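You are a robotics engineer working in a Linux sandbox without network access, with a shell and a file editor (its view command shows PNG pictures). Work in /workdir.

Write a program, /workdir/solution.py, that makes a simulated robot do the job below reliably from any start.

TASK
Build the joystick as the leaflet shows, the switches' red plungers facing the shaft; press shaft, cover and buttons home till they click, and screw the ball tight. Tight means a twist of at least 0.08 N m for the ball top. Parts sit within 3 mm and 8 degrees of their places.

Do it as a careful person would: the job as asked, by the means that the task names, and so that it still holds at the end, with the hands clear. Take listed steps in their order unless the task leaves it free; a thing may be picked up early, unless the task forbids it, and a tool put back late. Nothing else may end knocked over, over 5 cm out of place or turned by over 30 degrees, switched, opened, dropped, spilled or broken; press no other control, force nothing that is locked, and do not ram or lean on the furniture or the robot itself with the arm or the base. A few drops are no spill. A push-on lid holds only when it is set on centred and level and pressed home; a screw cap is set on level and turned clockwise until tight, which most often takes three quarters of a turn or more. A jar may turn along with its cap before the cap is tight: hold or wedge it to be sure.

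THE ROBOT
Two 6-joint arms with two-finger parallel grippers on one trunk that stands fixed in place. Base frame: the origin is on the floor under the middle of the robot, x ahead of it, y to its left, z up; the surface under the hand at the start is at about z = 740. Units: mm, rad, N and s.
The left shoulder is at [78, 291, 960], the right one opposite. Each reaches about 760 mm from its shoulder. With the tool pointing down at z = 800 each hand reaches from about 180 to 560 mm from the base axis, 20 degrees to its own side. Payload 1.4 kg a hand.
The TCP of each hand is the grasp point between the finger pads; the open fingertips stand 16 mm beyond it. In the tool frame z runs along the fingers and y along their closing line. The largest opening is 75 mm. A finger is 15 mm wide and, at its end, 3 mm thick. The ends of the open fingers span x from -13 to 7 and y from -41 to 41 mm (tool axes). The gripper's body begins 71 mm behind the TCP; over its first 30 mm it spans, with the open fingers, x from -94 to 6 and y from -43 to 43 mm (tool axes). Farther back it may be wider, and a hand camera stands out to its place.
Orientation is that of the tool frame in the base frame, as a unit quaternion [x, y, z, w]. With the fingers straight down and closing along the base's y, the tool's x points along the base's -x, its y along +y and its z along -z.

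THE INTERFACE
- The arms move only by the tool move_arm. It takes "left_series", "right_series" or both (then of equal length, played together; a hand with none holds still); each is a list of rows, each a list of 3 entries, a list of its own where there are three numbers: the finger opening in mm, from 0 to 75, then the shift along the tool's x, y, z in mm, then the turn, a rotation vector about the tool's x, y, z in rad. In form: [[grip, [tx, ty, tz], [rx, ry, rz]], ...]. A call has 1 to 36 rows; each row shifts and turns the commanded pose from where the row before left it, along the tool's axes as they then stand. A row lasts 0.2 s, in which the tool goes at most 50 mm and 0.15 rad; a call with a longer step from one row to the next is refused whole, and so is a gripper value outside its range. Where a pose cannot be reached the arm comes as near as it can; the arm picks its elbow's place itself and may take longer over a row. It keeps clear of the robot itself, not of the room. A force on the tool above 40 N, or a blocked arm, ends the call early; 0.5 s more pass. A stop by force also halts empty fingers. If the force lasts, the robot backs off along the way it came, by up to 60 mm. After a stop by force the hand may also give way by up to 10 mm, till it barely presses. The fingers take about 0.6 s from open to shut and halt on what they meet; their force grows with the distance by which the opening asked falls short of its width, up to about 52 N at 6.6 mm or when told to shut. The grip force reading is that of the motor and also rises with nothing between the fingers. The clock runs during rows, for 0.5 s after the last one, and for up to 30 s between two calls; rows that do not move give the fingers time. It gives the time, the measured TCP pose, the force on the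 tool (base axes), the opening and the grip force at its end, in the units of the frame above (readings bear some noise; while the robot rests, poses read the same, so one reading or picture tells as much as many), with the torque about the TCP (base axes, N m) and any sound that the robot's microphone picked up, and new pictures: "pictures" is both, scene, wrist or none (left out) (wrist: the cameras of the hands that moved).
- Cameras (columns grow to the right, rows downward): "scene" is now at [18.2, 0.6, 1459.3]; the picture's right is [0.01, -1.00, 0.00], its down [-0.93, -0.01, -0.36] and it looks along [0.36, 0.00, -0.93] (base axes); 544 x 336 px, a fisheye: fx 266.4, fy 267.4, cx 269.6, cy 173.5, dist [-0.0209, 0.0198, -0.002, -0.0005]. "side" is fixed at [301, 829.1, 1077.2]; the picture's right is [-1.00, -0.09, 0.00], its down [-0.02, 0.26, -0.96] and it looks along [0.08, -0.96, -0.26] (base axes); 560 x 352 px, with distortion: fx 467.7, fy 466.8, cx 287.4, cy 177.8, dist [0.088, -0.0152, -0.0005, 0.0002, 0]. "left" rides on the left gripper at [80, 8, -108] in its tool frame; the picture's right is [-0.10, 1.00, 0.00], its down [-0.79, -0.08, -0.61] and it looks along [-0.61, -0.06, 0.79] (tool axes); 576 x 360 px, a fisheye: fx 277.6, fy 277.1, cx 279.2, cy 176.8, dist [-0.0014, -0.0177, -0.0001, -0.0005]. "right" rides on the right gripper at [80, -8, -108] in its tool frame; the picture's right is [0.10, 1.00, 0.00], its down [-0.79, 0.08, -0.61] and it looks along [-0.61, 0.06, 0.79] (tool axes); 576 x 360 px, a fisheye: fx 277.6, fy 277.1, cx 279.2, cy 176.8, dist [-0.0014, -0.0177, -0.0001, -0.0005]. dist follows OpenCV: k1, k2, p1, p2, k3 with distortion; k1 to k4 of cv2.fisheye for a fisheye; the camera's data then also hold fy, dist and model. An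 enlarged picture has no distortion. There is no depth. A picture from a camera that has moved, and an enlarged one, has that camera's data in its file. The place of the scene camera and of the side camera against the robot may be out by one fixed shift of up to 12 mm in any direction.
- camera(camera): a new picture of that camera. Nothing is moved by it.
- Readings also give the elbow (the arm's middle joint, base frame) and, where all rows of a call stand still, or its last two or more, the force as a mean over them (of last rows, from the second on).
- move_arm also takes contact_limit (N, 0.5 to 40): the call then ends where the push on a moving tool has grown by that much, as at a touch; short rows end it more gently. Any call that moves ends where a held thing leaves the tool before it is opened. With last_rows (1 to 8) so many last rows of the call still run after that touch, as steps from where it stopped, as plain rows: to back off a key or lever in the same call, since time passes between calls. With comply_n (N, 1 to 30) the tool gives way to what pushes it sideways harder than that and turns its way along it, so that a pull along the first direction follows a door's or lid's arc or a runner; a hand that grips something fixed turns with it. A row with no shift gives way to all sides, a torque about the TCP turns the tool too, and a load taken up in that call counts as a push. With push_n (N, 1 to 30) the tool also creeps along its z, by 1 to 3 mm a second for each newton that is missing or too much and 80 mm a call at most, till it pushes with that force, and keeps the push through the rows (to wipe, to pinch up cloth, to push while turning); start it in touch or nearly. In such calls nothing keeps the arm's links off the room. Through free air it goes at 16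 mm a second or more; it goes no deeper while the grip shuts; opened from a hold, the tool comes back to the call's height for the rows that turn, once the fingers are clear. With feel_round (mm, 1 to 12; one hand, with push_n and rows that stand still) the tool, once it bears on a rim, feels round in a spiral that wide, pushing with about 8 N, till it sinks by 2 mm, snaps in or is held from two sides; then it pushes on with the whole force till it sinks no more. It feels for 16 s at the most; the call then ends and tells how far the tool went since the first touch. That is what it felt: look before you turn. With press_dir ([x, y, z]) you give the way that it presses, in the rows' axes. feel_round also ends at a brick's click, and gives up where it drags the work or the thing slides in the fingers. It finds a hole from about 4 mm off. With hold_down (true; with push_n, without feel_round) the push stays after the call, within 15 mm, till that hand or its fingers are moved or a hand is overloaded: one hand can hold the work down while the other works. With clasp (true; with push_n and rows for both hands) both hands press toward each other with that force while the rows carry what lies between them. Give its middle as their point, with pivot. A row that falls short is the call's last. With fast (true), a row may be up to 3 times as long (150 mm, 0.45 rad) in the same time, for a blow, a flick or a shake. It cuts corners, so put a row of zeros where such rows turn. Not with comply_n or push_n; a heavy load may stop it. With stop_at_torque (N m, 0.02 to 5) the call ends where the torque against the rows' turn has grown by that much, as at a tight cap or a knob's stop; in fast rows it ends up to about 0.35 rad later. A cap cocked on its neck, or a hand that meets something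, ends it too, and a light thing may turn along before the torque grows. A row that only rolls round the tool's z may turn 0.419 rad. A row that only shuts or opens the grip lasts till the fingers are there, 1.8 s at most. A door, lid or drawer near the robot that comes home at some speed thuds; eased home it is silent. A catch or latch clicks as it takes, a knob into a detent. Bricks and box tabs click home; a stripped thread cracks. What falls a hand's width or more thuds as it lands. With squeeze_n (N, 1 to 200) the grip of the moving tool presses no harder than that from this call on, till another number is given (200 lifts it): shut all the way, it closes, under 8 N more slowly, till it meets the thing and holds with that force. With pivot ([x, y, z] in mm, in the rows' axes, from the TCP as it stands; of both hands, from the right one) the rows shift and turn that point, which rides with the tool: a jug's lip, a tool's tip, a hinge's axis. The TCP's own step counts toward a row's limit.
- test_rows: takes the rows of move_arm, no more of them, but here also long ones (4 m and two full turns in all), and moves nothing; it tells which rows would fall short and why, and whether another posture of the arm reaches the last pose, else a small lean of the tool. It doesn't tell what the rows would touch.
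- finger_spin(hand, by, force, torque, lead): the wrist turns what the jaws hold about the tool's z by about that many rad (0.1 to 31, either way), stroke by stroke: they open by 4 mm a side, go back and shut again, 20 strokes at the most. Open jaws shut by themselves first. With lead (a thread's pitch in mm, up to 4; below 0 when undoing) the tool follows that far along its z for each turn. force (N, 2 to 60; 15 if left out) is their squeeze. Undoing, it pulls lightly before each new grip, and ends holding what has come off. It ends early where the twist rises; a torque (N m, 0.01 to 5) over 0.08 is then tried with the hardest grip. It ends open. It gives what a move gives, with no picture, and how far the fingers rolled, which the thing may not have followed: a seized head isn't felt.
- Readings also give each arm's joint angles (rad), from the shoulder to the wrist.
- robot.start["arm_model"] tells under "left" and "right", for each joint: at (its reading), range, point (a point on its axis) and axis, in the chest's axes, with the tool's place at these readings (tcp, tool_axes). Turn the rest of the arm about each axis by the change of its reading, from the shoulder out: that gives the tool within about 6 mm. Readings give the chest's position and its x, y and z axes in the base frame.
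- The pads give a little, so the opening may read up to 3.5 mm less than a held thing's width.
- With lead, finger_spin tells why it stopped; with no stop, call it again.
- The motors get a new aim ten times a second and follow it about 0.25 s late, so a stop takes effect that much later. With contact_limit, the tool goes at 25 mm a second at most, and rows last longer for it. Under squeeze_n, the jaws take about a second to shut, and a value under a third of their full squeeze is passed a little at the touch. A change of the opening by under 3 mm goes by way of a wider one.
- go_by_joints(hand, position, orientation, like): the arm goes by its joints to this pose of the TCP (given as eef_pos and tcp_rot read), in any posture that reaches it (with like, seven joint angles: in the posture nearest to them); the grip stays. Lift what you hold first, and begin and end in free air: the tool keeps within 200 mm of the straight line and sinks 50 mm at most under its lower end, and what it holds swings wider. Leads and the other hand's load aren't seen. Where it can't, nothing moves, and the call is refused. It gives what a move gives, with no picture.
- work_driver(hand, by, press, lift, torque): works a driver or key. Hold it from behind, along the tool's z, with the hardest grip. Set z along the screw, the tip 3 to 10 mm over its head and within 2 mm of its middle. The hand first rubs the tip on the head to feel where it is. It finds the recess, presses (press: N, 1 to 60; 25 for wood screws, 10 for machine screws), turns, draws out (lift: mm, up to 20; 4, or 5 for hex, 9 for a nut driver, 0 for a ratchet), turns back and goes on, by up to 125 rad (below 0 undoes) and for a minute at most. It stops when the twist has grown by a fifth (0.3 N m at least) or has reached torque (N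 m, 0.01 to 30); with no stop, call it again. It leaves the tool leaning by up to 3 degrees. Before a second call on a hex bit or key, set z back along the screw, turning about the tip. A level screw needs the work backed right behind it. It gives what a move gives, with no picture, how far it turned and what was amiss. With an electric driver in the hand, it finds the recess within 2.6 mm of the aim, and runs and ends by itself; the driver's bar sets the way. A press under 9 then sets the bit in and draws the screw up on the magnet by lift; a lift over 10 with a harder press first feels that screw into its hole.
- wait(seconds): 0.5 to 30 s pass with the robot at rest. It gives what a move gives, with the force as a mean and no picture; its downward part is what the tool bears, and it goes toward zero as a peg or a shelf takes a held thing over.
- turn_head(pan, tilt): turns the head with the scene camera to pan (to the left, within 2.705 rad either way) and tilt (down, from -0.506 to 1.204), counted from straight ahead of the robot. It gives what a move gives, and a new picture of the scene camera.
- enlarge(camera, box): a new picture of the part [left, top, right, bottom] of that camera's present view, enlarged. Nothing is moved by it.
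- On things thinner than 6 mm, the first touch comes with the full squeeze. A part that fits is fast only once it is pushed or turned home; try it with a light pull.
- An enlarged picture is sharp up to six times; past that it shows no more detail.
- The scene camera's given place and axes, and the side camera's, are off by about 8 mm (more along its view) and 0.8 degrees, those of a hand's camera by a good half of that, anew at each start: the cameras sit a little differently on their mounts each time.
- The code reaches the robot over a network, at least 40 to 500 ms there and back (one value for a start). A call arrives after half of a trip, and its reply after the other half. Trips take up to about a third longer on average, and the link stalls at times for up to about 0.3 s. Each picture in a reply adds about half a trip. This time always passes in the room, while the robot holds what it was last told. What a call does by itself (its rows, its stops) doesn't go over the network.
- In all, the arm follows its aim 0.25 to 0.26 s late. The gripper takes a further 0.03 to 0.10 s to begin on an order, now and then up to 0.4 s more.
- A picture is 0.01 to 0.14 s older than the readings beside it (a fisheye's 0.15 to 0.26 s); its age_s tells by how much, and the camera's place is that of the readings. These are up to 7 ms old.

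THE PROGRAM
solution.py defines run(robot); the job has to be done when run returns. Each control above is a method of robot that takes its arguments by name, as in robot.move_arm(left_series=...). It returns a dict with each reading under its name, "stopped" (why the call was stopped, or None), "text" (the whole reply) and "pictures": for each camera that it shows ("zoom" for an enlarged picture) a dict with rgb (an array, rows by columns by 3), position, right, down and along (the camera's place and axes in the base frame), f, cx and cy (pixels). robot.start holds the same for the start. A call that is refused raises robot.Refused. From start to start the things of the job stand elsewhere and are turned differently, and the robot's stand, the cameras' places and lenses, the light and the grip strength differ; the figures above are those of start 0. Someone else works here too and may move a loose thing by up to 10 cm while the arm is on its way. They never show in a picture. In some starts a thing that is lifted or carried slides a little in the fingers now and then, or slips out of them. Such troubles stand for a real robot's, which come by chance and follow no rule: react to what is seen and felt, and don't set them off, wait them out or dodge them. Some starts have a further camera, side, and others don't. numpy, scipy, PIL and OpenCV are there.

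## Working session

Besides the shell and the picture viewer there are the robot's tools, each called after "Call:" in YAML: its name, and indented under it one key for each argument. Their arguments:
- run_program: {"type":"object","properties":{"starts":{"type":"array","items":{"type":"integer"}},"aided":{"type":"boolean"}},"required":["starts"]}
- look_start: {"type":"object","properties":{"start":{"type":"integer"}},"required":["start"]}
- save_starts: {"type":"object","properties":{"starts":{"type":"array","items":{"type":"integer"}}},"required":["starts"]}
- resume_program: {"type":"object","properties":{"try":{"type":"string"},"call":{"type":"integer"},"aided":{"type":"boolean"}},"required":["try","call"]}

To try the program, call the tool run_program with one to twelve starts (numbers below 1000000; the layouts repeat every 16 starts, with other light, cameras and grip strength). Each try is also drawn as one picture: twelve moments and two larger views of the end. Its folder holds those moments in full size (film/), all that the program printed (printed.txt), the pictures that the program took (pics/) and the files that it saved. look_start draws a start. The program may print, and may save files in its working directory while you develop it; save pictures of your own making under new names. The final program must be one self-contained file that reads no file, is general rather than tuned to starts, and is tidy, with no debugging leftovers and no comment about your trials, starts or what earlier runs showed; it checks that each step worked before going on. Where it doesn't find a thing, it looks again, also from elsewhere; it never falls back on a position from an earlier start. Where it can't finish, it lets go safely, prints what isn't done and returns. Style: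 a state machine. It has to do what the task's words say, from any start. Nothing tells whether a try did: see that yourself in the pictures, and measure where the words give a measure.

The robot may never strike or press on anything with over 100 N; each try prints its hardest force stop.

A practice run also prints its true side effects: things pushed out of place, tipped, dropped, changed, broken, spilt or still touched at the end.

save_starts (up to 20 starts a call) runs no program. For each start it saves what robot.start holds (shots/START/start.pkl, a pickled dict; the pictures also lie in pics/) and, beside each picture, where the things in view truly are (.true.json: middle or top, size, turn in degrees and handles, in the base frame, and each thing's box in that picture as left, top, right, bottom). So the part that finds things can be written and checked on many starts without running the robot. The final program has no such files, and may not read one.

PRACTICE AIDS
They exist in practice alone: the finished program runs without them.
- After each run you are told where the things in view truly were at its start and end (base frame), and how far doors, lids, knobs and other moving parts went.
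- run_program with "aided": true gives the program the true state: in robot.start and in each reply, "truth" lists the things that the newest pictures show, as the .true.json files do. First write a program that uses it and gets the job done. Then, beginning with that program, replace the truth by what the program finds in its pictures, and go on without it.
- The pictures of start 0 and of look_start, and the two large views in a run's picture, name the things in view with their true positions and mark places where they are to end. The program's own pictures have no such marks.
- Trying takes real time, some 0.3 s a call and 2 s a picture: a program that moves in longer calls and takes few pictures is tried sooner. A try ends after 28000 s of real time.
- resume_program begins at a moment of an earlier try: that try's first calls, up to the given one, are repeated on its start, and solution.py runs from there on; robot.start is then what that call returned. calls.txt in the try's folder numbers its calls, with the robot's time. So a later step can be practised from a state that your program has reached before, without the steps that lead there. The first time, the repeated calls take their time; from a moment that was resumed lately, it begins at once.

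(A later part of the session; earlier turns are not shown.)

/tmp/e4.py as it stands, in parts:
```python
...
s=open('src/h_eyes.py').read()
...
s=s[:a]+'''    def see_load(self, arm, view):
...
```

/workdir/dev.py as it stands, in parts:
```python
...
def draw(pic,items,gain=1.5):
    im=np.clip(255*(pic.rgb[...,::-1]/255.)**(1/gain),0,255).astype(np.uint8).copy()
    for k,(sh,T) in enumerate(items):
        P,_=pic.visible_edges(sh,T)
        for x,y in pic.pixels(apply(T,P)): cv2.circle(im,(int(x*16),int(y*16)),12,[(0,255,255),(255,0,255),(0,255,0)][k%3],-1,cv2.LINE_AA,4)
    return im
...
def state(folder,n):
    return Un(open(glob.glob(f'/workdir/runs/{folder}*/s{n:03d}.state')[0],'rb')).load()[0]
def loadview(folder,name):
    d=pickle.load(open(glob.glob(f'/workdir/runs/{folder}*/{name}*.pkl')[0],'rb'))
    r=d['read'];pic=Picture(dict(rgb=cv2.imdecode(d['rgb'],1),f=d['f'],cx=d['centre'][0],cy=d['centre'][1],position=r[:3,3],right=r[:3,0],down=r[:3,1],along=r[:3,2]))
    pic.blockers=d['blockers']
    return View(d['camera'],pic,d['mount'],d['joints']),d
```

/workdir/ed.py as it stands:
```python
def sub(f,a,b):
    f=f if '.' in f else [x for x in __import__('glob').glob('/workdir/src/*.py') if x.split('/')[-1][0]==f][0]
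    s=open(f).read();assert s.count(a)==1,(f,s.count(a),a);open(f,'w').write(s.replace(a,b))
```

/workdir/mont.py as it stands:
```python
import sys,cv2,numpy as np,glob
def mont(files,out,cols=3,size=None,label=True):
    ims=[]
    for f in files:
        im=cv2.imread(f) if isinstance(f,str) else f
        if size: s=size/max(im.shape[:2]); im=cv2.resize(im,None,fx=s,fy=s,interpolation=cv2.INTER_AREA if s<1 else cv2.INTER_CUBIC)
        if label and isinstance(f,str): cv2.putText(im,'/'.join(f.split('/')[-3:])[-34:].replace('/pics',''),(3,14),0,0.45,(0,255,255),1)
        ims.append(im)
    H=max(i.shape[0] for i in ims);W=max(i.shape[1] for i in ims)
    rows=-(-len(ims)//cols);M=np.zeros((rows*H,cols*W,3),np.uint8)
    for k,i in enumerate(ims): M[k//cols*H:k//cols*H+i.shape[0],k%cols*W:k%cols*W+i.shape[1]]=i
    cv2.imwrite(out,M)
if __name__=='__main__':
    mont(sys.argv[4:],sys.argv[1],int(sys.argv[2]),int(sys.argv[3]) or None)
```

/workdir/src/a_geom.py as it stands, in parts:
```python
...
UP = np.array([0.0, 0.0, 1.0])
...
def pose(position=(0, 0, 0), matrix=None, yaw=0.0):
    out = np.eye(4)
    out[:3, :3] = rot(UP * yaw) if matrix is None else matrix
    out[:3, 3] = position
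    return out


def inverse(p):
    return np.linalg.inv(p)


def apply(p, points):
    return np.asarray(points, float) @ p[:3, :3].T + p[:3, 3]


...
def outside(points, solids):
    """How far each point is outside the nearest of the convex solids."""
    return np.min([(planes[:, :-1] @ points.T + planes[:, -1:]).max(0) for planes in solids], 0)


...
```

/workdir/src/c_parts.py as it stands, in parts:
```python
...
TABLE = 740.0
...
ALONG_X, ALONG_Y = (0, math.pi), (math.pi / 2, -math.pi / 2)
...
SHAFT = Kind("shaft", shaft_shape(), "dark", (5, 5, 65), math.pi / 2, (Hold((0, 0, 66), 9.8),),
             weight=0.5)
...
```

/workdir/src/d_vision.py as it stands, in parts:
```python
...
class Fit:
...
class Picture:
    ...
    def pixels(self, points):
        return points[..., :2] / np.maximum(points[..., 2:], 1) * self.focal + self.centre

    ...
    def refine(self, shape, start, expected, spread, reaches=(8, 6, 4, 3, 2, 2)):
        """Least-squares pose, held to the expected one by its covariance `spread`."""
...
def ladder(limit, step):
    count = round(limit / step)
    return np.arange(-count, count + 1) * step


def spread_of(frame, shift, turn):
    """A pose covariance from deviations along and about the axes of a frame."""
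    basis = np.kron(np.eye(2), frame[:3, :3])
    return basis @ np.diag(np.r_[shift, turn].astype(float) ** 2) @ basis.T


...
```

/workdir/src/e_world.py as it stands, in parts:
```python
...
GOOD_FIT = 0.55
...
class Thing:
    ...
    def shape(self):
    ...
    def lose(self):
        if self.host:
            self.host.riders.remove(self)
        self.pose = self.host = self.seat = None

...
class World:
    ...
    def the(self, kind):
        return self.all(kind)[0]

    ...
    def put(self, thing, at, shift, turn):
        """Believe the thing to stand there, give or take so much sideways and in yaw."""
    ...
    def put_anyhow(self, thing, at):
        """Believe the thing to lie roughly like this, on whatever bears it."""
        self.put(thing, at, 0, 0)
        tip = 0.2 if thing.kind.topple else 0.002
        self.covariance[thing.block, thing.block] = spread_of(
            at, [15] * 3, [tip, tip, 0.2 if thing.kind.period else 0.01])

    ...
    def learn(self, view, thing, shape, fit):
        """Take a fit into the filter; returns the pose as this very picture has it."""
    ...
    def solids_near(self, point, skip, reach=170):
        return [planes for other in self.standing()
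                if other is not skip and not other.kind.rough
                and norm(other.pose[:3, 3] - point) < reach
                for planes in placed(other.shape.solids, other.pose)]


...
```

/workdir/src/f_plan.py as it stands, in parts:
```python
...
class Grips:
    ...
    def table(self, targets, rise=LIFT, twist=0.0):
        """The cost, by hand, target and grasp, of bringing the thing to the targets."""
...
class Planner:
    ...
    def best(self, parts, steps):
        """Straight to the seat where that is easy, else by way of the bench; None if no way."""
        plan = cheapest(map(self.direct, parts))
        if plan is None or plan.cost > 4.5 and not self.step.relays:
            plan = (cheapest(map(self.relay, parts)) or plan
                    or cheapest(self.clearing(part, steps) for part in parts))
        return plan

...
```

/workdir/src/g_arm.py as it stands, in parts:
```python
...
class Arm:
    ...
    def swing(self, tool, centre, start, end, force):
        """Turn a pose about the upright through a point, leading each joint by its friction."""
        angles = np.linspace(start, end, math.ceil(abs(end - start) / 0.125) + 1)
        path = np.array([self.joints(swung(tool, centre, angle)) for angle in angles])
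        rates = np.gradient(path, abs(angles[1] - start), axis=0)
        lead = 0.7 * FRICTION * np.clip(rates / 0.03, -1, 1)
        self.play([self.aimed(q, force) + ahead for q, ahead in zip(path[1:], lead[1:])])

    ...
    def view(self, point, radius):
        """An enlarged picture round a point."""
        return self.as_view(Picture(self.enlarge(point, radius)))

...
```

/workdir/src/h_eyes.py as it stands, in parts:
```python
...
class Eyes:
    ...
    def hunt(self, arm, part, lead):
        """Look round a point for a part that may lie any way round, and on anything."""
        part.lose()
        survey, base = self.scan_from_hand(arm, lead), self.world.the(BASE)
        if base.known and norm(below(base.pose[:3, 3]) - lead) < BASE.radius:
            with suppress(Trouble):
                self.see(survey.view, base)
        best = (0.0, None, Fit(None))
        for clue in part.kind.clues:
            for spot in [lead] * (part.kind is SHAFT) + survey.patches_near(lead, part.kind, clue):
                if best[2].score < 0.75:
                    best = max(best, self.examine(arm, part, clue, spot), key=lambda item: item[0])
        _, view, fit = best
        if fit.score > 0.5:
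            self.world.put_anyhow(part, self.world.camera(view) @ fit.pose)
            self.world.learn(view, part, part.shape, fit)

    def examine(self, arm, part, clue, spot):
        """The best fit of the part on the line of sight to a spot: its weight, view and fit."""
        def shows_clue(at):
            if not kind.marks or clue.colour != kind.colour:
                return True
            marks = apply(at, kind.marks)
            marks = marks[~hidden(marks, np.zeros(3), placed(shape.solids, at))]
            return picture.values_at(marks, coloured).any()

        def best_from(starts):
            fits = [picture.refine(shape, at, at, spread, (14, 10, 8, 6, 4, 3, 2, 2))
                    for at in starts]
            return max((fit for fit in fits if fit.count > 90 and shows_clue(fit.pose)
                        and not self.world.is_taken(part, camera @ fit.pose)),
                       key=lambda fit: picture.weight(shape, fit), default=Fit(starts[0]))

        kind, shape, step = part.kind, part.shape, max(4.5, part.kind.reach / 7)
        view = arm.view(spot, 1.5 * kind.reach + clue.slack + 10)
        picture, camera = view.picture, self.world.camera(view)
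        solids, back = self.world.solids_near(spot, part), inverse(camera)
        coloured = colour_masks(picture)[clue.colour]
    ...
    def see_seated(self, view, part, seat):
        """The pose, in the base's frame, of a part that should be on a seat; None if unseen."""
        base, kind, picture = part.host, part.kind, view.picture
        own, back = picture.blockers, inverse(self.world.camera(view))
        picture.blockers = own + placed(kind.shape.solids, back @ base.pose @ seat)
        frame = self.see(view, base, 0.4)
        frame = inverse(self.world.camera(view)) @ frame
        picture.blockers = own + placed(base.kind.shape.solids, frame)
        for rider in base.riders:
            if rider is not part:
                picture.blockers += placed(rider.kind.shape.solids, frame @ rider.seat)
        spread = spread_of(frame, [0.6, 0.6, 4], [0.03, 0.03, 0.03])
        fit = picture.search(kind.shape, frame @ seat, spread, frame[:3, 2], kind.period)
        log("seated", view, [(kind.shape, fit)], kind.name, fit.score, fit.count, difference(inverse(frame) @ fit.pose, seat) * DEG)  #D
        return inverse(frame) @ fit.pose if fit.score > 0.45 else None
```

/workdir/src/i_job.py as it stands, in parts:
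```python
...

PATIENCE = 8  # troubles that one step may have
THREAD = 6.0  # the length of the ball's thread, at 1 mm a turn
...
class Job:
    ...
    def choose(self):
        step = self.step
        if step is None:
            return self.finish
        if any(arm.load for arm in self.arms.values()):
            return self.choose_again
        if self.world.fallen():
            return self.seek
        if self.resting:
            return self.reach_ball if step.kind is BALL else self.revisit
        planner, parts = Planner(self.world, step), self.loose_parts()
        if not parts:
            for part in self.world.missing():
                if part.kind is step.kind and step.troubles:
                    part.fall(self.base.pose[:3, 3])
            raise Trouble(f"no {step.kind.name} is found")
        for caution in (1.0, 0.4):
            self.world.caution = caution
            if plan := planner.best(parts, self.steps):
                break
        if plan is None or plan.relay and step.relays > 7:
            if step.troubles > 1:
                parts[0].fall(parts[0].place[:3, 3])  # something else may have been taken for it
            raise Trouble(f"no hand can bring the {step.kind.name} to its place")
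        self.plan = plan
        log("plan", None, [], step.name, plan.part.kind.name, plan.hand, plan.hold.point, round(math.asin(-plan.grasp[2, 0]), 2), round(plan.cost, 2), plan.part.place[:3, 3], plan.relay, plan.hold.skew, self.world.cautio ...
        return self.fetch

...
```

```bash
cd /workdir && python3 - <<'P'
import glob,re,collections
import numpy as np
D=collections.defaultdict(list)
for f in sorted(glob.glob('runs/0[345]*_start*/printed.txt')):
    L=open(f).read().split('\n')
    for i,l in enumerate(L):
        m=re.match(r'\s*(\d+) seated (\w+) ([\d.]+) (\d+) \[(.*?)\]',l)
        if m:
            nxt=next((x for x in L[i+1:] if x.startswith(('==','Trouble'))),'')
            D[m.group(2)].append((float(m.group(3)),int(m.group(4)),f.split('/')[1][:3]+'_'+f.split('/')[1][9:],m.group(1),nxt.split()[1][:4] if nxt else ''))
for k,v in D.items():
    v.sort();s=np.array([x[0] for x in v]);print(k,len(v),np.percentile(s[s>0.45],[1,5,25,50,90]) if (s>0.45).any() else '')
    print('   ',[x for x in v if 0.3<x[0]<0.66])
P
python3 mont.py /tmp/m.jpg 4 380 runs/054_start268/v446_seated.jpg runs/054_start264/v335_see.jpg runs/054_start267/v374_see.jpg runs/054_start267/v328_see.jpg;  awk '/TEST DROP/{n=NR} {L[NR]=$0} END{for(i=n;i<=NR;i++) print L[i]}' runs/054_start267/printed.txt | grep -v "survey\|== look\|== sight\|slid\|see base" | sed -E "s/^ +T .*(\(' shaft[^)]*\)).*/   T \1/" | cut -c1-150 | head -48
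```

```text
switch 447 [0.6275 0.76   0.83   0.86   0.91  ]
    [(0.32, 316, '049_234', '253', 'in'), (0.33, 296, '053_249', '139', 'in'), (0.34, 297, '049_237', '132', 'in'), (0.35, 257, '054_262', '88', 'in'), (0.36, 286, '053_249', '154', 'in'), (0.41, 270, '049_234', '268', 'in'), (0.42, 209, '042_133', '409', 'in'), (0.46, 207, '042_133', '394', 'in'), (0.47, 186, '054_262', '73', 'in'), (0.54, 181, '049_237', '147', 'in'), (0.55, 238, '049_239', '152', 'in'), (0.61, 244, '049_239', '167', 'in')]
ring 102 [0.8618 0.92   0.95   0.96   0.99  ]
    [(0.34, 137, '054_263', '289', 'in'), (0.35, 112, '054_263', '275', 'in'), (0.38, 95, '053_250', '267', 'in'), (0.46, 91, '053_250', '281', 'in')]
sleeve 99 [0.83 0.87 0.9  0.91 0.94]
    [(0.32, 121, '053_248', '687', 'in'), (0.35, 95, '053_248', '672', 'in'), (0.36, 127, '054_266', '356', 'in'), (0.39, 128, '054_266', '371', 'in')]
ball 178 [0.7873 0.8265 0.9    0.94   0.99  ]
    []
button 9 [0.46  0.46  0.46  0.465 0.75 ]
    [(0.36, 70, '054_273', '501', 'in'), (0.39, 70, '054_273', '486', 'in'), (0.42, 79, '053_248', '396', 'in'), (0.43, 70, '054_262', '553', 'in'), (0.43, 134, '054_268', '431', 'in'), (0.46, 79, '053_248', '414', 'in'), (0.46, 134, '054_268', '446', 'acce'), (0.47, 72, '054_262', '538', 'in')]
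shaft 2 
    []
Trouble in align: TEST DROP
== recover call 249 clock 352 real 419
   T (' shaft', 501, -31, 761, 168, 115)
== choose call 262 clock 364 real 437
== seek call 262 clock 364 real 437
[ WARN:0@447.169] global loadsave.cpp:1617 imencodeWithMetadata Unsupported depth image for selected encoder is fallbacked to CV_8U.
269 hunt shaft dark 0.89 150 [448.5  58.  780. ] 119 [515.1  43.7 779.2]
276 see shaft 0.69 139 [  1.  -17.   -1.1  -0.2  -0.    0.7]
276 fallen shaft [449.   41.9 780.6] 119 [-15.4 -85.6  27.5   8.8 119.1  16.1]
   T (' shaft', 501, -31, 761, 168, 115)
== choose call 276 clock 406 real 502
276 plan shaft shaft left [ 0.   0.  63.5] 0.84 22.72 [449.   41.9 780.6] True 0.0 1.0
== fetch call 276 clock 406 real 502
283 see shaft 0.27 130 [ 3.6  1.2 -1.2  0.1 -0.1 -1. ]
Trouble in fetch: the shaft is not where it was
== recover call 283 clock 419 real 514
   T (' shaft', 501, -31, 761, 168, 115)
== choose call 296 clock 434 real 537
== seek call 296 clock 434 real 537
303 hunt shaft dark 0.81 177 [451.4  64.2 781.2] 114 [445.7  37.3 760.6]
307 see shaft 0.25 135 [ 4.1  2.2 -7.4 -2.1 -0.4 -2.8]
311 hunt shaft dark 0.78 189 [467.3  -8.1 780.9] 92 [454.2  44.4 759.9]
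315 see shaft 0.34 178 [ 2.   0.6  1.2  0.4 -0.7 -0.8]
319 hunt shaft dark 0.72 95 [464.2  74.2 741.8] 75 [444.6  44.6 747.2]
320 hunt shaft dark 0.72 179 [520.1  16.8 780.1] 109 [503.8 -54.5 745. ]
321 hunt shaft dark 0.73 179 [520.3  15.9 779.6] 109 [491.1 -63.7 745. ]
328 see shaft 0.62 163 [-1.6 -4.5 -6.  -0.8  0.3  2.8]
328 fallen shaft [519.5  14.6 777.4] 109 [ 10.1 -13.6  24.7  -4.4 110.3 -26.8]
   T (' shaft', 501, -31, 761, 168, 115)
== choose call 328 clock 593 real 845
328 plan shaft shaft right [ 0.   0.  63.5] -1.08 5.58 [519.5  14.6 777.4] True 0.0 1.0
== fetch call 328 clock 593 real 845
332 see shaft 0.72 170 [-6.6  4.   1.3 -0.5 -0.8  7.1]
334 see shaft 0.6 172 [-1.4  0.2  0.3  0.1  0.   0.8]
335 down [ 1.8  0.8  0.9  0.2 -0.2 -0. ] [-0.3  2.4 -3.7  2.6 -0.5  1.9]
336 down [-0.3 -0.1 -1.2 -0.3  0.2 -0.2] [-0.8  1.8 -3.4  2.   1.   2.6]
337 grip 8.8 9.8
== choose_again call 340 clock 622 real 879
== set_down call 341 clock 622 real 882
349 tip 90 [-0.6 -1.4 -0.3 -0.3  0.2  0.2]
== choose call 356 clock 646 real 896
== seek call 356 clock 646 real 896
368 hunt shaft dark 0.87 184 [324.9  60.4 730.1] 86 [301.   30.8 740. ]
374 see shaft 0.81 185 [-0.5  0.8 -3.9 -1.3  2.9 -0. ]
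374 fallen shaft [325.9  59.5 720.2] 83 [ -24.7 -209.   -34.5   27.5   78.7  -13.9]
   T (' shaft', 299, 23, 745, 150, 90)
== choose call 374 clock 685 real 963
Trouble in choose: the fingers cannot get round the shaft
```

View /tmp/m.jpg

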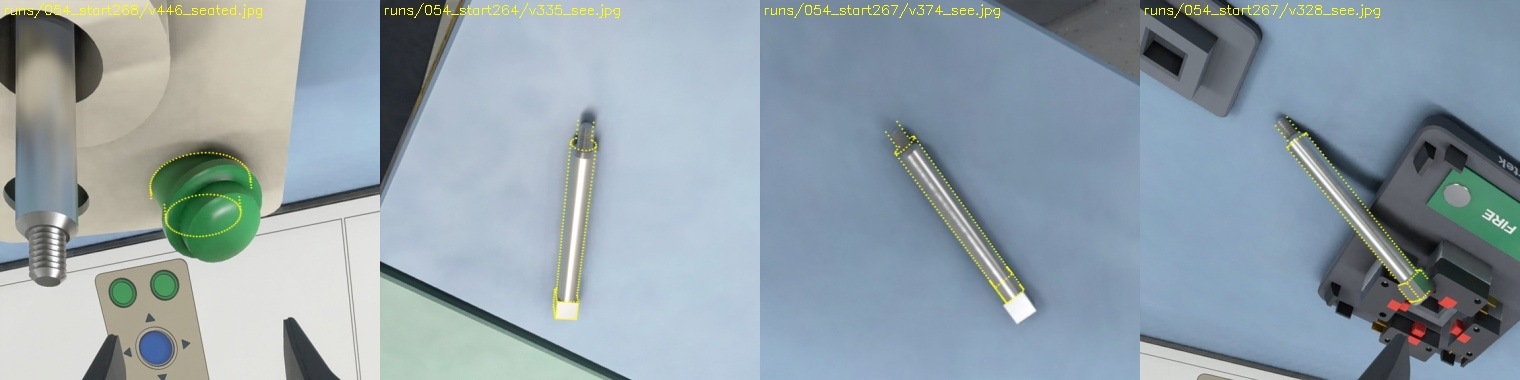

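```bash
cd /workdir && grep -h "pull\|^== \(fetch\|recover\|check \|start_thread\|lower\)" runs/054_*/printed.txt | grep -B1 pull | grep -v "^--" | sed -E 's/ call.*//; s/^ *[0-9]+ pull \[.* (-?[0-9.]+) *\] \[.*\] / \1@/' | tr '\n' ' '; echo; grep -n "^def swing" -A8 src/a_geom.py; grep -n "^def outside" -A8 src/a_geom.py;  grep -n "^def pose" -A10 src/a_geom.py; grep -n "def search" -A32 src/d_vision.py; ls runs/054_start267/s3[5-7]*.state runs/054_start264/s[23]*.state | tr '\n' ' '; grep "hunt shaft" runs/054_start264/printed.txt runs/053_start261/printed.txt | awk '$5>0.5' | cut -c1-140
```

```text
== start_thread  1.3@8  1.7@13 == start_thread  0.8@8  1.2@13 == recover  0.@8  0.4@13 == check  1.2@8  4.4@13 == start_thread  0.9@8  1.1@13 == start_thread  0.8@8  1.3@13 == start_thread  0.5@8  0.4@13 == start_thread  0.4@8  0.7@13 == start_thread  0.5@8  1.@13 == start_thread  1.1@8  1.8@13 
79:def swing(a, b):
80-    """The least rotation that turns direction a into direction b."""
81-    axis = np.cross(a, b)
82-    size = np.linalg.norm(axis)
83-    return rot(axis * math.atan2(size, np.dot(a, b)) / max(size, 1e-12))
84-
85-
86-def norm(v):
87-    return float(np.linalg.norm(v))
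118:def outside(points, solids):
119-    """How far each point is outside the nearest of the convex solids."""
120-    return np.min([(planes[:, :-1] @ points.T + planes[:, -1:]).max(0) for planes in solids], 0)
121-
122-
123-def placed(solids, place):
124-    back = inverse(place)
125-    return [planes @ back for planes in solids]
126-
36:def pose(position=(0, 0, 0), matrix=None, yaw=0.0):
37-    out = np.eye(4)
38-    out[:3, :3] = rot(UP * yaw) if matrix is None else matrix
39-    out[:3, 3] = position
40-    return out
41-
42-
43-def inverse(p):
44-    return np.linalg.inv(p)
45-
46-
159:    def search(self, shape, expected, spread, up, period=2 * math.pi, tries=4):
160-        """The best fit within `spread` of the expected pose, which may be turned about `up`."""
161-        def best_from(starts):
162-            turns = [np.r_[0, 0, 0, up * (difference(at, expected)[3:] @ up)] for at in starts]
163-            return max((self.refine(shape, start, nudged(expected, turn), spread)
164-                        for start, turn in zip(starts, turns)), key=lambda fit: fit.merit)
165-
166-        basis = np.kron(np.eye(2), swing(UP, up))
167-        doubt = np.sqrt(np.diag(basis.T @ spread @ basis))
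168-        best = best_from(self.starts(shape, expected, doubt, up, period)[:tries])
169-        for _ in range(4):
170-            starts = [best.pose]
171-            if 0.3 < best.score < 0.7 and doubt[:3].max() > 4:
172-                near = np.minimum(doubt, [1.5, 1.5, 3, 0, 0, 0.02])
173-                starts += self.starts(shape, best.pose, near, up, period)[:2]
174-            again = best_from(starts)
175-            if again.merit < best.merit + 0.01:
176-                break
177-            best = again
178-        return best
179-
180-    def girth(self, points):
181-        return cv2.arcLength(cv2.convexHull(np.float32(self.pixels(points))), True)
182-
183-    def weight(self, shape, fit):
184-        """The merit of a fit, which grows with the size of the outline that it explains."""
185-        seen = apply(fit.pose, self.visible_edges(shape, fit.pose)[0])
186-        return (fit.merit - 0.3) * (self.girth(seen) / self.focal) ** 0.5 if len(seen) else -1
187-
188-    def likeliest(self, shape, starts, shift, stride, count):
189-        """Those of many poses that agree best with the picture once slid by up to `shift`."""
190-        maps = self.edge_map(2 * round(stride * self.focal / starts[0][2, 3] / 2) + 1)
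191-        grid = np.array([[x, y, 0] for x in ladder(shift, stride) for y in ladder(shift, stride)])
runs/054_start264/s200.state runs/054_start264/s201.state runs/054_start264/s213.state runs/054_start264/s218.state runs/054_start264/s221.state runs/054_start264/s231.state runs/054_start264/s234.state runs/054_start264/s235.state runs/054_start264/s245.state runs/054_start264/s248.state runs/054_start264/s249.state runs/054_start264/s259.state runs/054_start264/s270.state runs/054_start264/s284.state runs/054_start264/s285.state runs/054_start264/s300.state runs/054_start264/s335.state runs/054_start264/s345.state runs/054_start264/s352.state runs/054_start264/s359.state runs/054_start264/s366.state runs/054_start264/s373.state runs/054_start267/s356.state runs/054_start267/s374.state runs/054_start264/printed.txt:266 hunt shaft dark 0.87 179 [436.5  -8.3 792.7] 121 [434.1   9.9 777.5]
runs/054_start264/printed.txt:309 hunt shaft dark 0.89 195 [ 332.  -280.6  698.7] 88 [ 301.  -246.8  740. ]
runs/054_start264/printed.txt:319 hunt shaft dark 0.94 186 [ 324.9 -284.5  746.4] 92 [ 301.  -246.8  740. ]
runs/054_start264/printed.txt:329 hunt shaft dark 0.97 186 [ 324.2 -288.6  740. ] 98 [ 301.  -246.8  740. ]
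runs/053_start261/printed.txt:173 hunt shaft dark 0.76 192 [ 435.4 -146.3  770.8] 92 [ 432.2 -179.9  763.4]
runs/053_start261/printed.txt:181 hunt shaft dark 0.76 181 [ 442.1 -166.5  778.1] 96 [ 437.6 -193.4  763.3]
runs/053_start261/printed.txt:190 hunt shaft dark 0.85 172 [ 404.5 -187.4  805.5] 106 [ 422.8 -194.9  761.3]
runs/053_start261/printed.txt:199 hunt shaft dark 0.8 184 [ 501.3 -151.9  754.1] 80 [ 421.6 -178.4  761.3]
runs/053_start261/printed.txt:207 hunt shaft dark 0.9 191 [ 524.  -164.6  752.9] 69 [ 437.6 -202.6  761.4]
runs/053_start261/printed.txt:216 hunt shaft dark 0.56 185 [ 196.1 -379.   745.1] 79 [ 225.4 -380.3  740. ]
runs/053_start261/printed.txt:217 hunt shaft dark 0.91 166 [ 185.9 -384.   825.3] 168 [ 157.4 -345.4  745. ]
runs/053_start261/printed.txt:227 hunt shaft dark 0.62 185 [ 177.3 -386.4  715.5] 107 [ 225.4 -380.3  740. ]
runs/053_start261/printed.txt:228 hunt shaft dark 0.6 193 [ 160.4 -383.1  701. ] 73 [ 229.3 -451.5  745. ]
runs/053_start261/printed.txt:229 hunt shaft dark 0.63 192 [ 183.1 -305.1  746.5] 115 [ 165.8 -375.   745. ]
runs/053_start261/printed.txt:230 hunt shaft dark 0.61 180 [ 176.7 -357.9  784.1] 87 [ 179.9 -265.2  745. ]
runs/053_start261/printed.txt:240 hunt shaft dark 0.78 194 [ 188.  -298.2  774.3] 122 [ 225.4 -380.3  740. ]
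runs/053_start261/printed.txt:250 hunt shaft dark 0.61 187 [ 151.1 -326.   679.7] 54 [ 225.4 -380.3  740. ]
runs/053_start261/printed.txt:251 hunt shaft dark 0.62 186 [ 189.5 -326.3  808.8] 126 [ 182.5 -261.9  745. ]
runs/053_start261/printed.txt:252 hunt shaft dark 0.57 190 [ 174.  -328.3  677.1] 53 [ 236.5 -379.9  745. ]
runs/053_start261/printed.txt:253 hunt shaft dark 0.64 187 [ 157.4 -292.3  702.9] 56 [ 180.  -326.7  745. ]
runs/053_start261/printed.txt:260 hunt shaft dark 0.88 188 [ 575.5 -111.8  767.3] 104 [ 528.7 -152.3  740. ]
runs/053_start261/printed.txt:268 hunt shaft dark 0.88 195 [582.1 -77.1 764.9] 84 [ 528.7 -152.3  740. ]
runs/053_start261/printed.txt:276 hunt shaft dark 0.86 191 [ 458.9 -157.   708.2] 51 [ 528.7 -152.3  740. ]
runs/053_start261/printed.txt:284 hunt shaft dark 0.81 174 [ 443.7 -148.5  747.8] 102 [ 528.7 -152.3  740. ]
runs/053_start261/printed.txt:296 hunt shaft dark 0.66 177 [169.2 468.5 783.6] 126 [188.3 478.1 740. ]
runs/053_start261/printed.txt:358 hunt shaft dark 0.87 177 [ 315.8 -274.   751.8] 35 [ 230.9 -230.3  754.5]
runs/053_start261/printed.txt:368 hunt shaft dark 0.66 187 [ 174.5 -172.2  781.7] 104 [ 236.1 -235.3  757.4]
runs/053_start261/printed.txt:369 hunt shaft dark 0.81 144 [ 153.5 -292.2  712.4] 80 [ 182.6 -296.1  745. ]
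runs/053_start261/printed.txt:379 hunt shaft dark 0.67 133 [ 170.  -322.1  786.6] 79 [ 234.8 -224.3  757.6]
runs/053_start261/printed.txt:380 hunt shaft dark 0.67 134 [ 167.7 -182.   748.3] 92 [ 179.9 -116.4  745. ]
runs/053_start261/printed.txt:381 hunt shaft dark 0.63 186 [ 194.3 -298.9  833. ] 127 [ 246.4 -220.   759.4]
runs/053_start261/printed.txt:382 hunt shaft dark 0.67 137 [ 163.5 -347.5  748. ] 86 [ 178.  -307.3  745. ]
runs/053_start261/printed.txt:392 hunt shaft dark 0.62 183 [ 190.4 -279.9  772.6] 83 [ 235.9 -237.3  749.6]
runs/053_start261/printed.txt:393 hunt shaft dark 0.84 191 [ 289.7 -132.4  793.7] 78 [ 248.4 -231.5  759.1]
runs/053_start261/printed.txt:406 hunt shaft dark 0.57 183 [ 236.9 -253.8  839.8] 126 [ 242.7 -218.1  758.9]
runs/053_start261/printed.txt:407 hunt shaft dark 0.55 183 [ 197.4 -205.2  776.4] 44 [ 246.2 -222.   758.8]
runs/053_start261/printed.txt:408 hunt shaft dark 0.63 185 [151.4 -77.7 770.1] 90 [ 179.3 -120.6  745. ]
runs/053_start261/printed.txt:409 hunt shaft dark 0.74 187 [ 126.4 -167.5  743.3] 90 [ 167.9 -131.5  745. ]
runs/053_start261/printed.txt:419 hunt shaft dark 0.9 194 [ 569.  -189.2  751.1] 77 [ 528.5 -152.3  740. ]
runs/053_start261/printed.txt:446 hunt shaft dark 0.91 186 [ 568.9 -198.9  748.5] 83 [ 569.5 -188.2  740. ]
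runs/053_start261/printed.txt:454 hunt shaft dark 0.83 172 [ 588.2 -191.4  755.7] 37 [ 569.5 -188.2  740. ]
runs/053_start261/printed.txt:463 hunt shaft dark 0.68 188 [ 251.2 -382.7  675.2] 90 [ 254.1 -393.   740. ]
runs/053_start261/printed.txt:464 hunt shaft dark 0.74 186 [ 178.3 -286.2  792.3] 117 [ 179.4 -292.1  745. ]
runs/053_start261/printed.txt:465 hunt shaft dark 0.56 179 [ 181.1 -377.8  767.2] 113 [ 179.1 -376.8  745. ]
runs/053_start261/printed.txt:466 hunt shaft dark 0.56 190 [ 254.4 -381.9  692.7] 90 [ 236.3 -438.1  745. ]
runs/053_start261/printed.txt:476 hunt shaft dark 0.58 187 [ 164.3 -372.9  748.6] 100 [ 254.1 -393.   740. ]
runs/053_start261/printed.txt:486 hunt shaft dark 0.55 184 [ 180.8 -381.6  718.6] 111 [ 254.1 -393.   740. ]
runs/053_start261/printed.txt:487 hunt shaft dark 0.86 182 [ 155.  -374.7  747.7] 42 [ 236.7 -383.   745. ]
runs/053_start261/printed.txt:497 hunt shaft dark 0.56 184 [ 155.4 -381.4  728.5] 104 [ 254.1 -393.   740. ]
runs/053_start261/printed.txt:498 hunt shaft dark 0.7 186 [ 182.5 -267.   742.7] 59 [ 184. -287.  745.]
runs/053_start261/printed.txt:499 hunt shaft dark 0.65 184 [ 184.7 -373.4  749.1] 126 [ 174.  -354.3  745. ]
runs/053_start261/printed.txt:500 hunt shaft dark 0.62 182 [ 179.9 -389.7  729.2] 135 [ 227.  -380.5  745. ]
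runs/053_start261/printed.txt:510 hunt shaft dark 0.87 144 [ 268.7 -406.1  824.9] 130 [ 254.1 -393.   740. ]
runs/053_start261/printed.txt:517 hunt shaft dark 0.86 184 [ 443.7 -149.4  751.3] 102 [ 462.3 -149.9  740. ]
runs/053_start261/printed.txt:525 hunt shaft dark 0.86 181 [ 533.5 -156.1  732.6] 92 [ 462.3 -149.9  740. ]
runs/053_start261/printed.txt:533 hunt shaft dark 0.97 91 [374.8 -93.1 686.2] 45 [ 454.4 -155.1  751.8]
runs/053_start261/printed.txt:541 hunt shaft dark 0.85 179 [ 467.1 -151.5  718.4] 21 [ 462.3 -149.9  740. ]
runs/053_start261/printed.txt:549 hunt shaft dark 0.85 176 [ 442.5 -148.4  747.1] 91 [ 462.3 -149.9  740. ]
runs/053_start261/printed.txt:561 hunt shaft dark 0.72 177 [169.3 468.5 783.6] 127 [188.3 477.4 740. ]
runs/053_start261/printed.txt:619 hunt shaft dark 0.89 195 [263.8 185.6 745.2] 96 [228.  185.8 740. ]
runs/053_start261/printed.txt:629 hunt shaft dark 0.88 195 [258.6 178.2 722.8] 80 [228.  185.8 740. ]
runs/053_start261/printed.txt:642 hunt shaft dark 0.85 194 [275.9 218.3 692.5] 90 [228.  185.8 740. ]
runs/053_start261/printed.txt:655 hunt shaft dark 0.87 187 [337.7 154.8 693.2] 86 [228.  185.8 740. ]
runs/053_start261/printed.txt:665 hunt shaft dark 0.92 191 [254.6 193.2 716.6] 66 [228.  185.8 740. ]
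runs/053_start261/printed.txt:677 hunt shaft dark 0.71 191 [ 194.6 -386.9  624.8] 50 [ 268.  -387.3  740. ]
runs/053_start261/printed.txt:678 hunt shaft dark 0.73 145 [ 182.1 -372.4  738.5] 95 [ 182.3 -376.2  745. ]
runs/053_start261/printed.txt:679 hunt shaft dark 0.7 142 [ 181.7 -286.   767.5] 106 [ 179.  -298.5  745. ]
runs/053_start261/printed.txt:680 hunt shaft dark 0.74 191 [ 200.3 -388.5  624. ] 51 [ 256.  -439.5  745. ]
runs/053_start261/printed.txt:690 hunt shaft dark 0.57 200 [ 161.1 -371.8  748.2] 104 [ 268.  -387.3  740. ]
runs/053_start261/printed.txt:700 hunt shaft dark 0.55 185 [ 264.2 -382.7  719.3] 85 [ 268.  -387.3  740. ]
runs/053_start261/printed.txt:701 hunt shaft dark 0.75 162 [ 198.3 -359.3  827.6] 99 [ 254.6 -382.4  745. ]
runs/053_start261/printed.txt:702 hunt shaft dark 0.7 179 [ 163.7 -213.   767.1] 98 [ 184.5 -295.3  745. ]
runs/053_start261/printed.txt:703 hunt shaft dark 0.72 150 [ 188.4 -429.4  809.2] 75 [ 183.9 -369.1  745. ]
runs/053_start261/printed.txt:714 hunt shaft dark 0.53 180 [ 267.7 -404.4  702.1] 85 [ 281.1 -412.3  745. ]
runs/053_start261/printed.txt:715 hunt shaft dark 0.89 191 [ 161.  -445.4  755.7] 84 [ 173.9 -358.2  745. ]
runs/053_start261/printed.txt:725 hunt shaft dark 0.58 185 [ 166.9 -364.4  729.6] 104 [ 268.  -387.3  740. ]
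runs/053_start261/printed.txt:726 hunt shaft dark 0.8 191 [  88.4 -355.5  677.5] 64 [ 181.1 -377.4  745. ]
runs/053_start261/printed.txt:733 hunt shaft dark 0.89 195 [ 488.  -112.6  664.2] 61 [ 528.3 -152.4  740. ]
runs/053_start261/printed.txt:741 hunt shaft dark 0.88 195 [579.9 -73.1 767.9] 86 [ 528.3 -152.4  740. ]
runs/053_start261/printed.txt:749 hunt shaft dark 0.82 193 [ 636.9 -230.6  765.6] 104 [ 528.3 -152.4  740. ]
runs/053_start261/printed.txt:757 hunt shaft dark 0.79 190 [ 444.9 -151.5  751. ] 104 [ 528.3 -152.4  740. ]
runs/053_start261/printed.txt:764 hunt shaft dark 0.89 178 [ 443.5 -147.8  747.9] 99 [ 462.1 -150.   740. ]
runs/053_start261/printed.txt:800 hunt shaft dark 0.77 179 [ 521.3 -153.6  746.1] 113 [ 444.  -147.7  740. ]
runs/053_start261/printed.txt:808 hunt shaft dark 0.85 186 [ 436.4 -147.2  762.5] 97 [ 444.  -147.7  740. ]
```

```bash
cd /workdir && python3 - <<'P'
from ed import sub
sub('h','''        if fit.score > 0.5:
            self.world.put_anyhow(part, self.world.camera(view) @ fit.pose)
            self.world.learn(view, part, part.shape, fit)
''','''        if fit.score > 0.5:
            camera = self.world.camera(view)
            if part.kind is SHAFT and (flat := self.laid_flat(view, fit)).score > fit.score - 0.08:
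                self.world.put(part, camera @ (fit := flat).pose, 5, 0.1)
            else:
                self.world.put_anyhow(part, camera @ fit.pose)
            self.world.learn(view, part, part.shape, fit)

    def laid_flat(self, view, fit):
        """A picture hardly tells how the shaft slopes; this is its best fit flat on the table."""
        camera, shaft, fits = self.world.camera(view), self.world.the(SHAFT), [Fit(None)]
        rays = apply(fit.pose, np.outer([0, 2], SHAFT.middle)) @ camera[:3, :3].T
        foot, top = camera[:3, 3] + rays * (TABLE + 5 - camera[2, 3]) / rays[:, 2:]
        line = pose((foot + top) / 2, yaw=math.atan2(top[1] - foot[1], top[0] - foot[0]))
        solids = self.world.solids_near(foot, shaft)
        spread = spread_of(inverse(camera), [4, 4, 3], [0.01, 0.01, 0.1])
        for turn, slide in product(ALONG_X, ladder(24, 4)):
            at = (line @ pose([slide, 0, 0], yaw=turn) @ pose(matrix=swing(UP, [1, 0, 0]))
                  @ pose(-SHAFT.middle))
            if not solids or outside(apply(at, SHAFT.shape.skin), solids).min() > -2:
                start = inverse(camera) @ at
                fits.append(view.picture.refine(SHAFT.shape, start, start, spread))
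        return max(fits, key=lambda fit: fit.merit)
''')
sub('h','''fit.pose if fit.score > 0.45 else None''','''fit.pose if fit.score > GOOD_FIT else None''')
sub('i','PATIENCE = 8 ','PATIENCE = 11 ')
sub('i','''        for caution in (1.0, 0.4):
            self.world.caution = caution
            if plan := planner.best(parts, self.steps):
                break
''','''        plan = None
        for caution in (1.0, 0.4):
            self.world.caution = caution
            with suppress(Trouble):
                if plan := planner.best(parts, self.steps):
                    break
''')
P
cat > q2.py <<'P'
exec(open('dev.py').read())
ims=[]
for f,tr,ns in (('054_start264',(300,-258),(309,319,329)),('054_start264',None,(266,)),('054_start267',(299,23),(368,)),('054_start267',None,(269,303,320)),('053_start261',(477,-153),(173,181,190,199,207,260,268,276,284,419,454,525,541,733,749))):
    for n in ns:
        k=max(x for x in (int(os.path.basename(x)[1:-6]) for x in glob.glob(f'runs/{f}/s*.state')) if x<n)
        job=state(f,k);w=job.world;w.the(SHAFT).lose();view,d=loadview(f,f'v{n}_hunt')
        t=time.time();flat=job.eyes.laid_flat(view,Fit(d['poses'][0]));cam=w.camera(view)
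        if flat.pose is None: print(f,n,tr,round(d['a'][2],2),'none');continue
        at=cam@flat.pose
        print(f[-3:],n,tr,round(d['a'][2],2),round(flat.score,2),round(flat.merit,2),apply(at,SHAFT.middle).round(),at[:3,2],round(time.time()-t,1))
P
python3 q2.py
```

```text
264 309 (300, -258) 0.89 0.48 0.45 [ 300. -248.  743.] [-0.49  0.87 -0.  ] 0.2
264 319 (300, -258) 0.94 0.85 0.79 [ 302. -246.  745.] [-0.51  0.86 -0.  ] 0.2
264 329 (300, -258) 0.97 0.89 0.82 [ 301. -248.  743.] [-0.5   0.87  0.  ] 0.2
054_start264 266 None 0.87 none
267 368 (299, 23) 0.87 0.78 0.72 [300.  22. 741.] [ 0.49  0.87 -0.  ] 0.2
054_start267 269 None 0.89 none
054_start267 303 None 0.81 none
054_start267 320 None 0.72 none
261 173 (477, -153) 0.76 0.54 0.5 [ 486. -153.  745.] [ 1.   -0.09 -0.  ] 0.5
261 181 (477, -153) 0.76 0.56 0.52 [ 477. -153.  746.] [-1.    0.05  0.  ] 0.4
261 190 (477, -153) 0.85 0.73 0.67 [ 493. -153.  745.] [ 1.   -0.07 -0.  ] 0.4
261 199 (477, -153) 0.8 0.77 0.71 [ 487. -152.  745.] [ 1.   -0.06 -0.  ] 0.4
261 207 (477, -153) 0.9 0.67 0.62 [ 488. -157.  747.] [ 1.   -0.09  0.  ] 0.4
261 260 (477, -153) 0.88 0.71 0.66 [ 583. -144.  748.] [-0.25 -0.97  0.  ] 0.2
261 268 (477, -153) 0.88 0.61 0.57 [ 595. -103.  746.] [0.28 0.96 0.  ] 0.2
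261 276 (477, -153) 0.86 0.72 0.66 [ 488. -154.  743.] [ 1.   -0.05 -0.  ] 0.2
261 284 (477, -153) 0.81 0.81 0.75 [ 488. -149.  745.] [ 1.   -0.05 -0.  ] 0.2
261 419 (477, -153) 0.9 0.72 0.66 [ 580. -155.  749.] [0.26 0.97 0.  ] 0.2
261 454 (477, -153) 0.83 0.78 0.71 [ 674. -136.  744.] [-0.88 -0.47 -0.  ] 0.2
261 525 (477, -153) 0.86 0.73 0.67 [ 488. -152.  741.] [-1.    0.04 -0.  ] 0.4
261 541 (477, -153) 0.85 0.69 0.64 [ 499. -154.  742.] [ 1.   -0.05 -0.  ] 0.4
261 733 (477, -153) 0.89 0.79 0.73 [ 490. -150.  744.] [ 1.   -0.05 -0.  ] 0.2
261 749 (477, -153) 0.82 0.76 0.7 [ 623. -226.  746.] [-0.87  0.49 -0.  ] 0.2
```

```bash
cd /workdir && grep -n "def shaft_shape" -A12 src/c_parts.py; grep -n "def refine" -A48 src/d_vision.py; cat > q3.py <<'P'
exec(open('dev.py').read())
ims=[]
for f,n in (('054_start264',309),('054_start264',329),('054_start267',368),('053_start261',199)):
        k=max(x for x in (int(os.path.basename(x)[1:-6]) for x in glob.glob(f'runs/{f}/s*.state')) if x<n)
        job=state(f,k);w=job.world;w.the(SHAFT).lose();view,d=loadview(f,f'v{n}_hunt')
        flat=job.eyes.laid_flat(view,Fit(d['poses'][0]));pic=view.picture
        c=pic.pixels(apply(flat.pose,[SHAFT.middle]))[0];r=int(75*pic.focal/flat.pose[2,3])
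        for T in (d['poses'][0],flat.pose):
            im=cv2.getRectSubPix(draw(pic,[(SHAFT.shape,T)]),(2*r,2*r),tuple(map(float,c)));ims.append(cv2.resize(im,(380,380)))
cv2.imwrite('/tmp/m.jpg',np.vstack([np.hstack(ims[0::2]),np.hstack(ims[1::2])]))
P
python3 q3.py
```

```text
53:def shaft_shape():
54-    shape = Shape(1.5)
55-    shape.block(10, 10, 0, 10)
56-    shape.cone((4.9, 10), (4.9, 80), rims=(False, True))
57-    shape.cone((2.9, 81), (2.9, 89), rims=(False, False))
58-    return shape
59-
60-
61-def holder_shape():
62-    shape = Shape(2.0)
63-    shape.block(100, 44, 0, 4.6, corner=4)
64-    shape.block(23.1, 23.1, 4.6, 16.6, SHAFT_IN_HOLDER[:2, 3])
65-    shape.loop(rectangle(13, 13, SHAFT_IN_HOLDER[:2, 3]), 16.6)
85:    def refine(self, shape, start, expected, spread, reaches=(8, 6, 4, 3, 2, 2)):
86-        """Least-squares pose, held to the expected one by its covariance `spread`."""
87-        fit = Fit(start)
88-        prior = np.linalg.inv(spread)
89-        for reach in reaches:
90-            points, normals = self.visible_edges(shape, fit.pose)
91-            if len(points) < 15:
92-                return Fit(start)
93-            seen = apply(fit.pose, points)
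94-            offset, strength = self.nearest_edges(self.pixels(seen), normals, reach)
95-            pull = np.c_[normals, -(normals * seen[:, :2]).sum(1) / seen[:, 2]]
96-            pull *= self.focal / seen[:, 2:]
97-            slopes = np.c_[pull, np.cross(seen - fit.pose[:3, 3], pull)]
98-            weight = np.clip((strength / self.faint - 1) / 3, 0, 1)
99-            weight *= (2 / reach) ** 2 / (1 + (offset / (0.35 * reach)) ** 2) ** 2
100-            information = slopes.T @ (slopes * weight[:, None])
101-            step = np.linalg.solve(information + prior, slopes.T @ (weight * offset)
102-                                   + prior @ difference(expected, fit.pose))
103-            good = (np.abs(offset - slopes @ step) < 1.2) & (strength > 1.3 * self.faint)
104-            fit = Fit(nudged(fit.pose, step), float(good.mean()), len(points), information)
105-        return fit
106-
107-    @cached_property
108-    def edge_layers(self):
109-        """Edge strength in eight directions."""
110-        dx, dy = (cv2.Sobel(self.tone, cv2.CV_32F, *d) / 4 for d in ((1, 0), (0, 1)))
111-        xx, xy, yy = (np.einsum("ijk,ijk->ij", a, b) for a, b in ((dx, dx), (dx, dy), (dy, dy)))
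112-        slopes = [np.sqrt(np.abs((xx + yy) / 2 + (xx - yy) / 2 * math.cos(a) + xy * math.sin(a)))
113-                  for a in np.arange(8) * math.pi / 4]
114-        return [(255 * np.sqrt(np.clip((slopes[k] - slopes[k - 4]) / (5 * self.faint) - 0.1, 0, 1)))
115-                .astype(np.uint8) for k in range(8)]
116-
117-    def edge_map(self, blur):
118-        """The layers widened by `blur` pixels, with a neutral border for all beyond the frame."""
119-        if blur not in self.edge_maps:
120-            wide = (cv2.blur(cv2.dilate(layer, np.ones((blur, blur), np.uint8)), (blur, blur))
121-                    for layer in self.edge_layers)
122-            self.edge_maps[blur] = np.array([np.pad(each, 1, constant_values=90) for each in wide])
123-        return self.edge_maps[blur]
124-
125-    def agreement(self, shape, start, grid, maps):
126-        """How well the shape's edges lie on the picture's, for each shift in the grid."""
127-        points, normals = self.visible_edges(shape, start, framed=False)
128-        if len(points) < 15:
129-            return np.zeros(len(grid))
130-        every = np.linspace(0, len(points) - 1, min(len(points), 120)).astype(int)
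131-        layer = np.round(np.arctan2(*normals[every].T[::-1]) * 8 / math.pi).astype(int) % 8
132-        seen = apply(start, points[every]).T.astype(np.float32)
133-        x, y, z = seen[:, None] + grid.T.astype(np.float32)[:, :, None]
```

View /tmp/m.jpg

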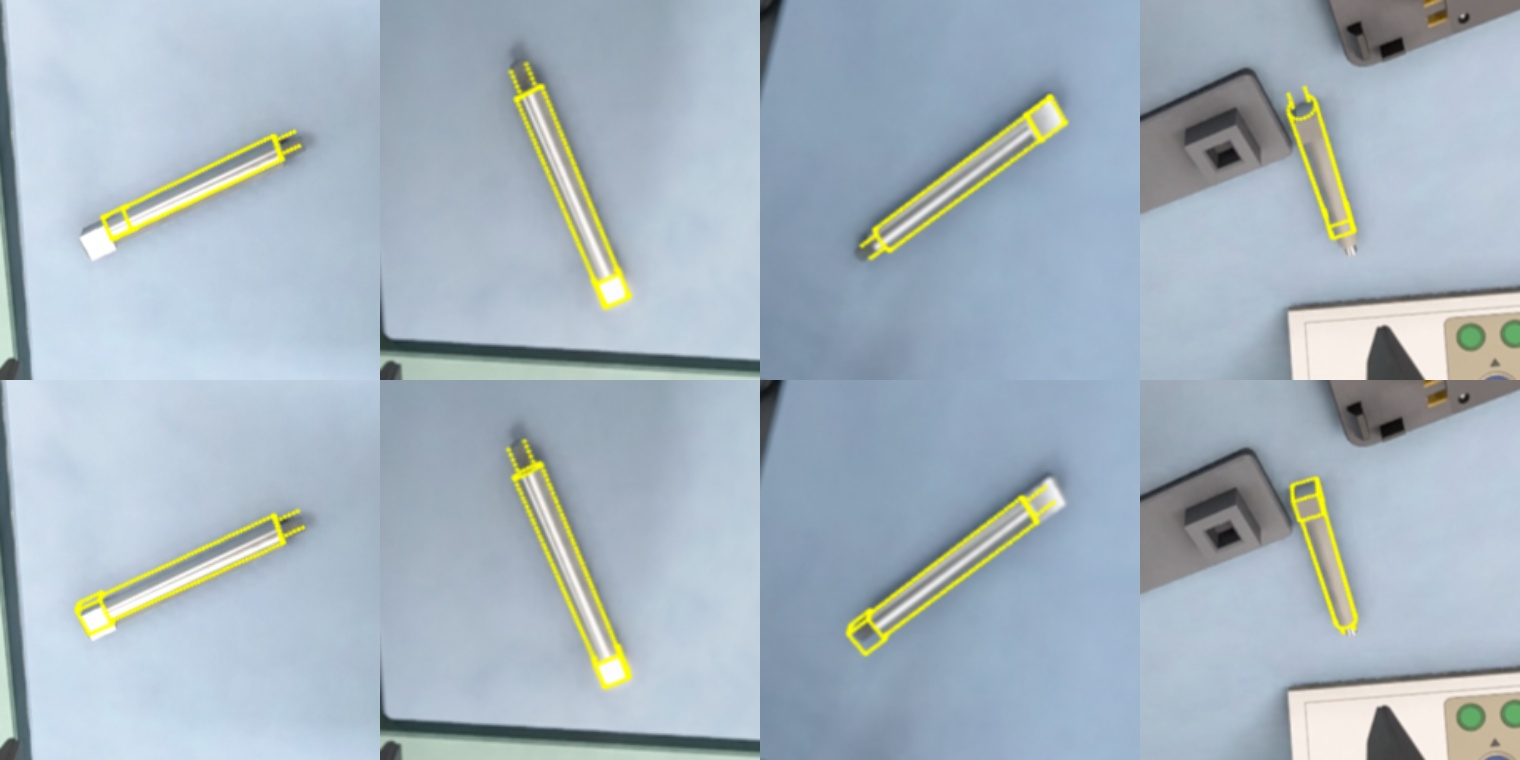

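```bash
cd /workdir && python3 - <<'P'
from ed import sub
sub('h','ladder(24, 4)','ladder(21, 1.5)')
sub('h','refine(SHAFT.shape, start, start, spread))','refine(SHAFT.shape, start, start, spread, (4, 3, 2, 2, 2)))')
sub('h','[4, 4, 3], [0.01, 0.01, 0.1]','[4, 4, 5], [0.02, 0.02, 0.1]')
P
python3 q2.py
```

```text
264 309 (300, -258) 0.89 0.52 0.48 [ 302. -248.  739.] [ 0.51 -0.86 -0.01] 0.4
264 319 (300, -258) 0.94 0.88 0.82 [ 302. -246.  745.] [-0.51  0.86 -0.01] 0.4
264 329 (300, -258) 0.97 0.9 0.83 [ 301. -247.  743.] [-0.5   0.87  0.  ] 0.4
054_start264 266 None 0.87 none
267 368 (299, 23) 0.87 0.77 0.71 [300.  21. 739.] [ 0.5   0.87 -0.01] 0.3
054_start267 269 None 0.89 none
054_start267 303 None 0.81 none
054_start267 320 None 0.72 none
261 173 (477, -153) 0.76 0.58 0.54 [ 475. -151.  753.] [-1.    0.06 -0.  ] 0.8
261 181 (477, -153) 0.76 0.57 0.53 [ 477. -153.  746.] [-1.    0.05  0.  ] 0.8
261 190 (477, -153) 0.85 0.8 0.74 [ 488. -154.  747.] [ 1.   -0.07  0.01] 0.8
261 199 (477, -153) 0.8 0.77 0.71 [ 486. -152.  746.] [ 1.   -0.06 -0.  ] 0.8
261 207 (477, -153) 0.9 0.61 0.56 [ 488. -161.  752.] [ 1.   -0.08  0.01] 0.8
261 260 (477, -153) 0.88 0.73 0.67 [ 579. -150.  750.] [-0.26 -0.97  0.01] 0.3
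261 268 (477, -153) 0.88 0.6 0.55 [ 591. -105.  750.] [0.26 0.97 0.01] 0.3
261 276 (477, -153) 0.86 0.72 0.66 [ 498. -155.  740.] [ 1.   -0.05  0.  ] 0.3
261 284 (477, -153) 0.81 0.79 0.73 [ 489. -148.  745.] [ 1.   -0.05  0.  ] 0.3
261 419 (477, -153) 0.9 0.73 0.67 [ 586. -128.  750.] [-0.26 -0.97  0.01] 0.3
261 454 (477, -153) 0.83 0.7 0.64 [ 648. -153.  745.] [-0.87 -0.5  -0.  ] 0.3
261 525 (477, -153) 0.86 0.73 0.68 [ 488. -152.  740.] [-1.    0.04 -0.  ] 0.7
261 541 (477, -153) 0.85 0.7 0.64 [ 490. -154.  741.] [ 1.   -0.05  0.  ] 0.7
261 733 (477, -153) 0.89 0.79 0.73 [ 490. -149.  743.] [ 1.   -0.05 -0.  ] 0.3
261 749 (477, -153) 0.82 0.76 0.7 [ 607. -216.  750.] [-0.86  0.5   0.  ] 0.3
```

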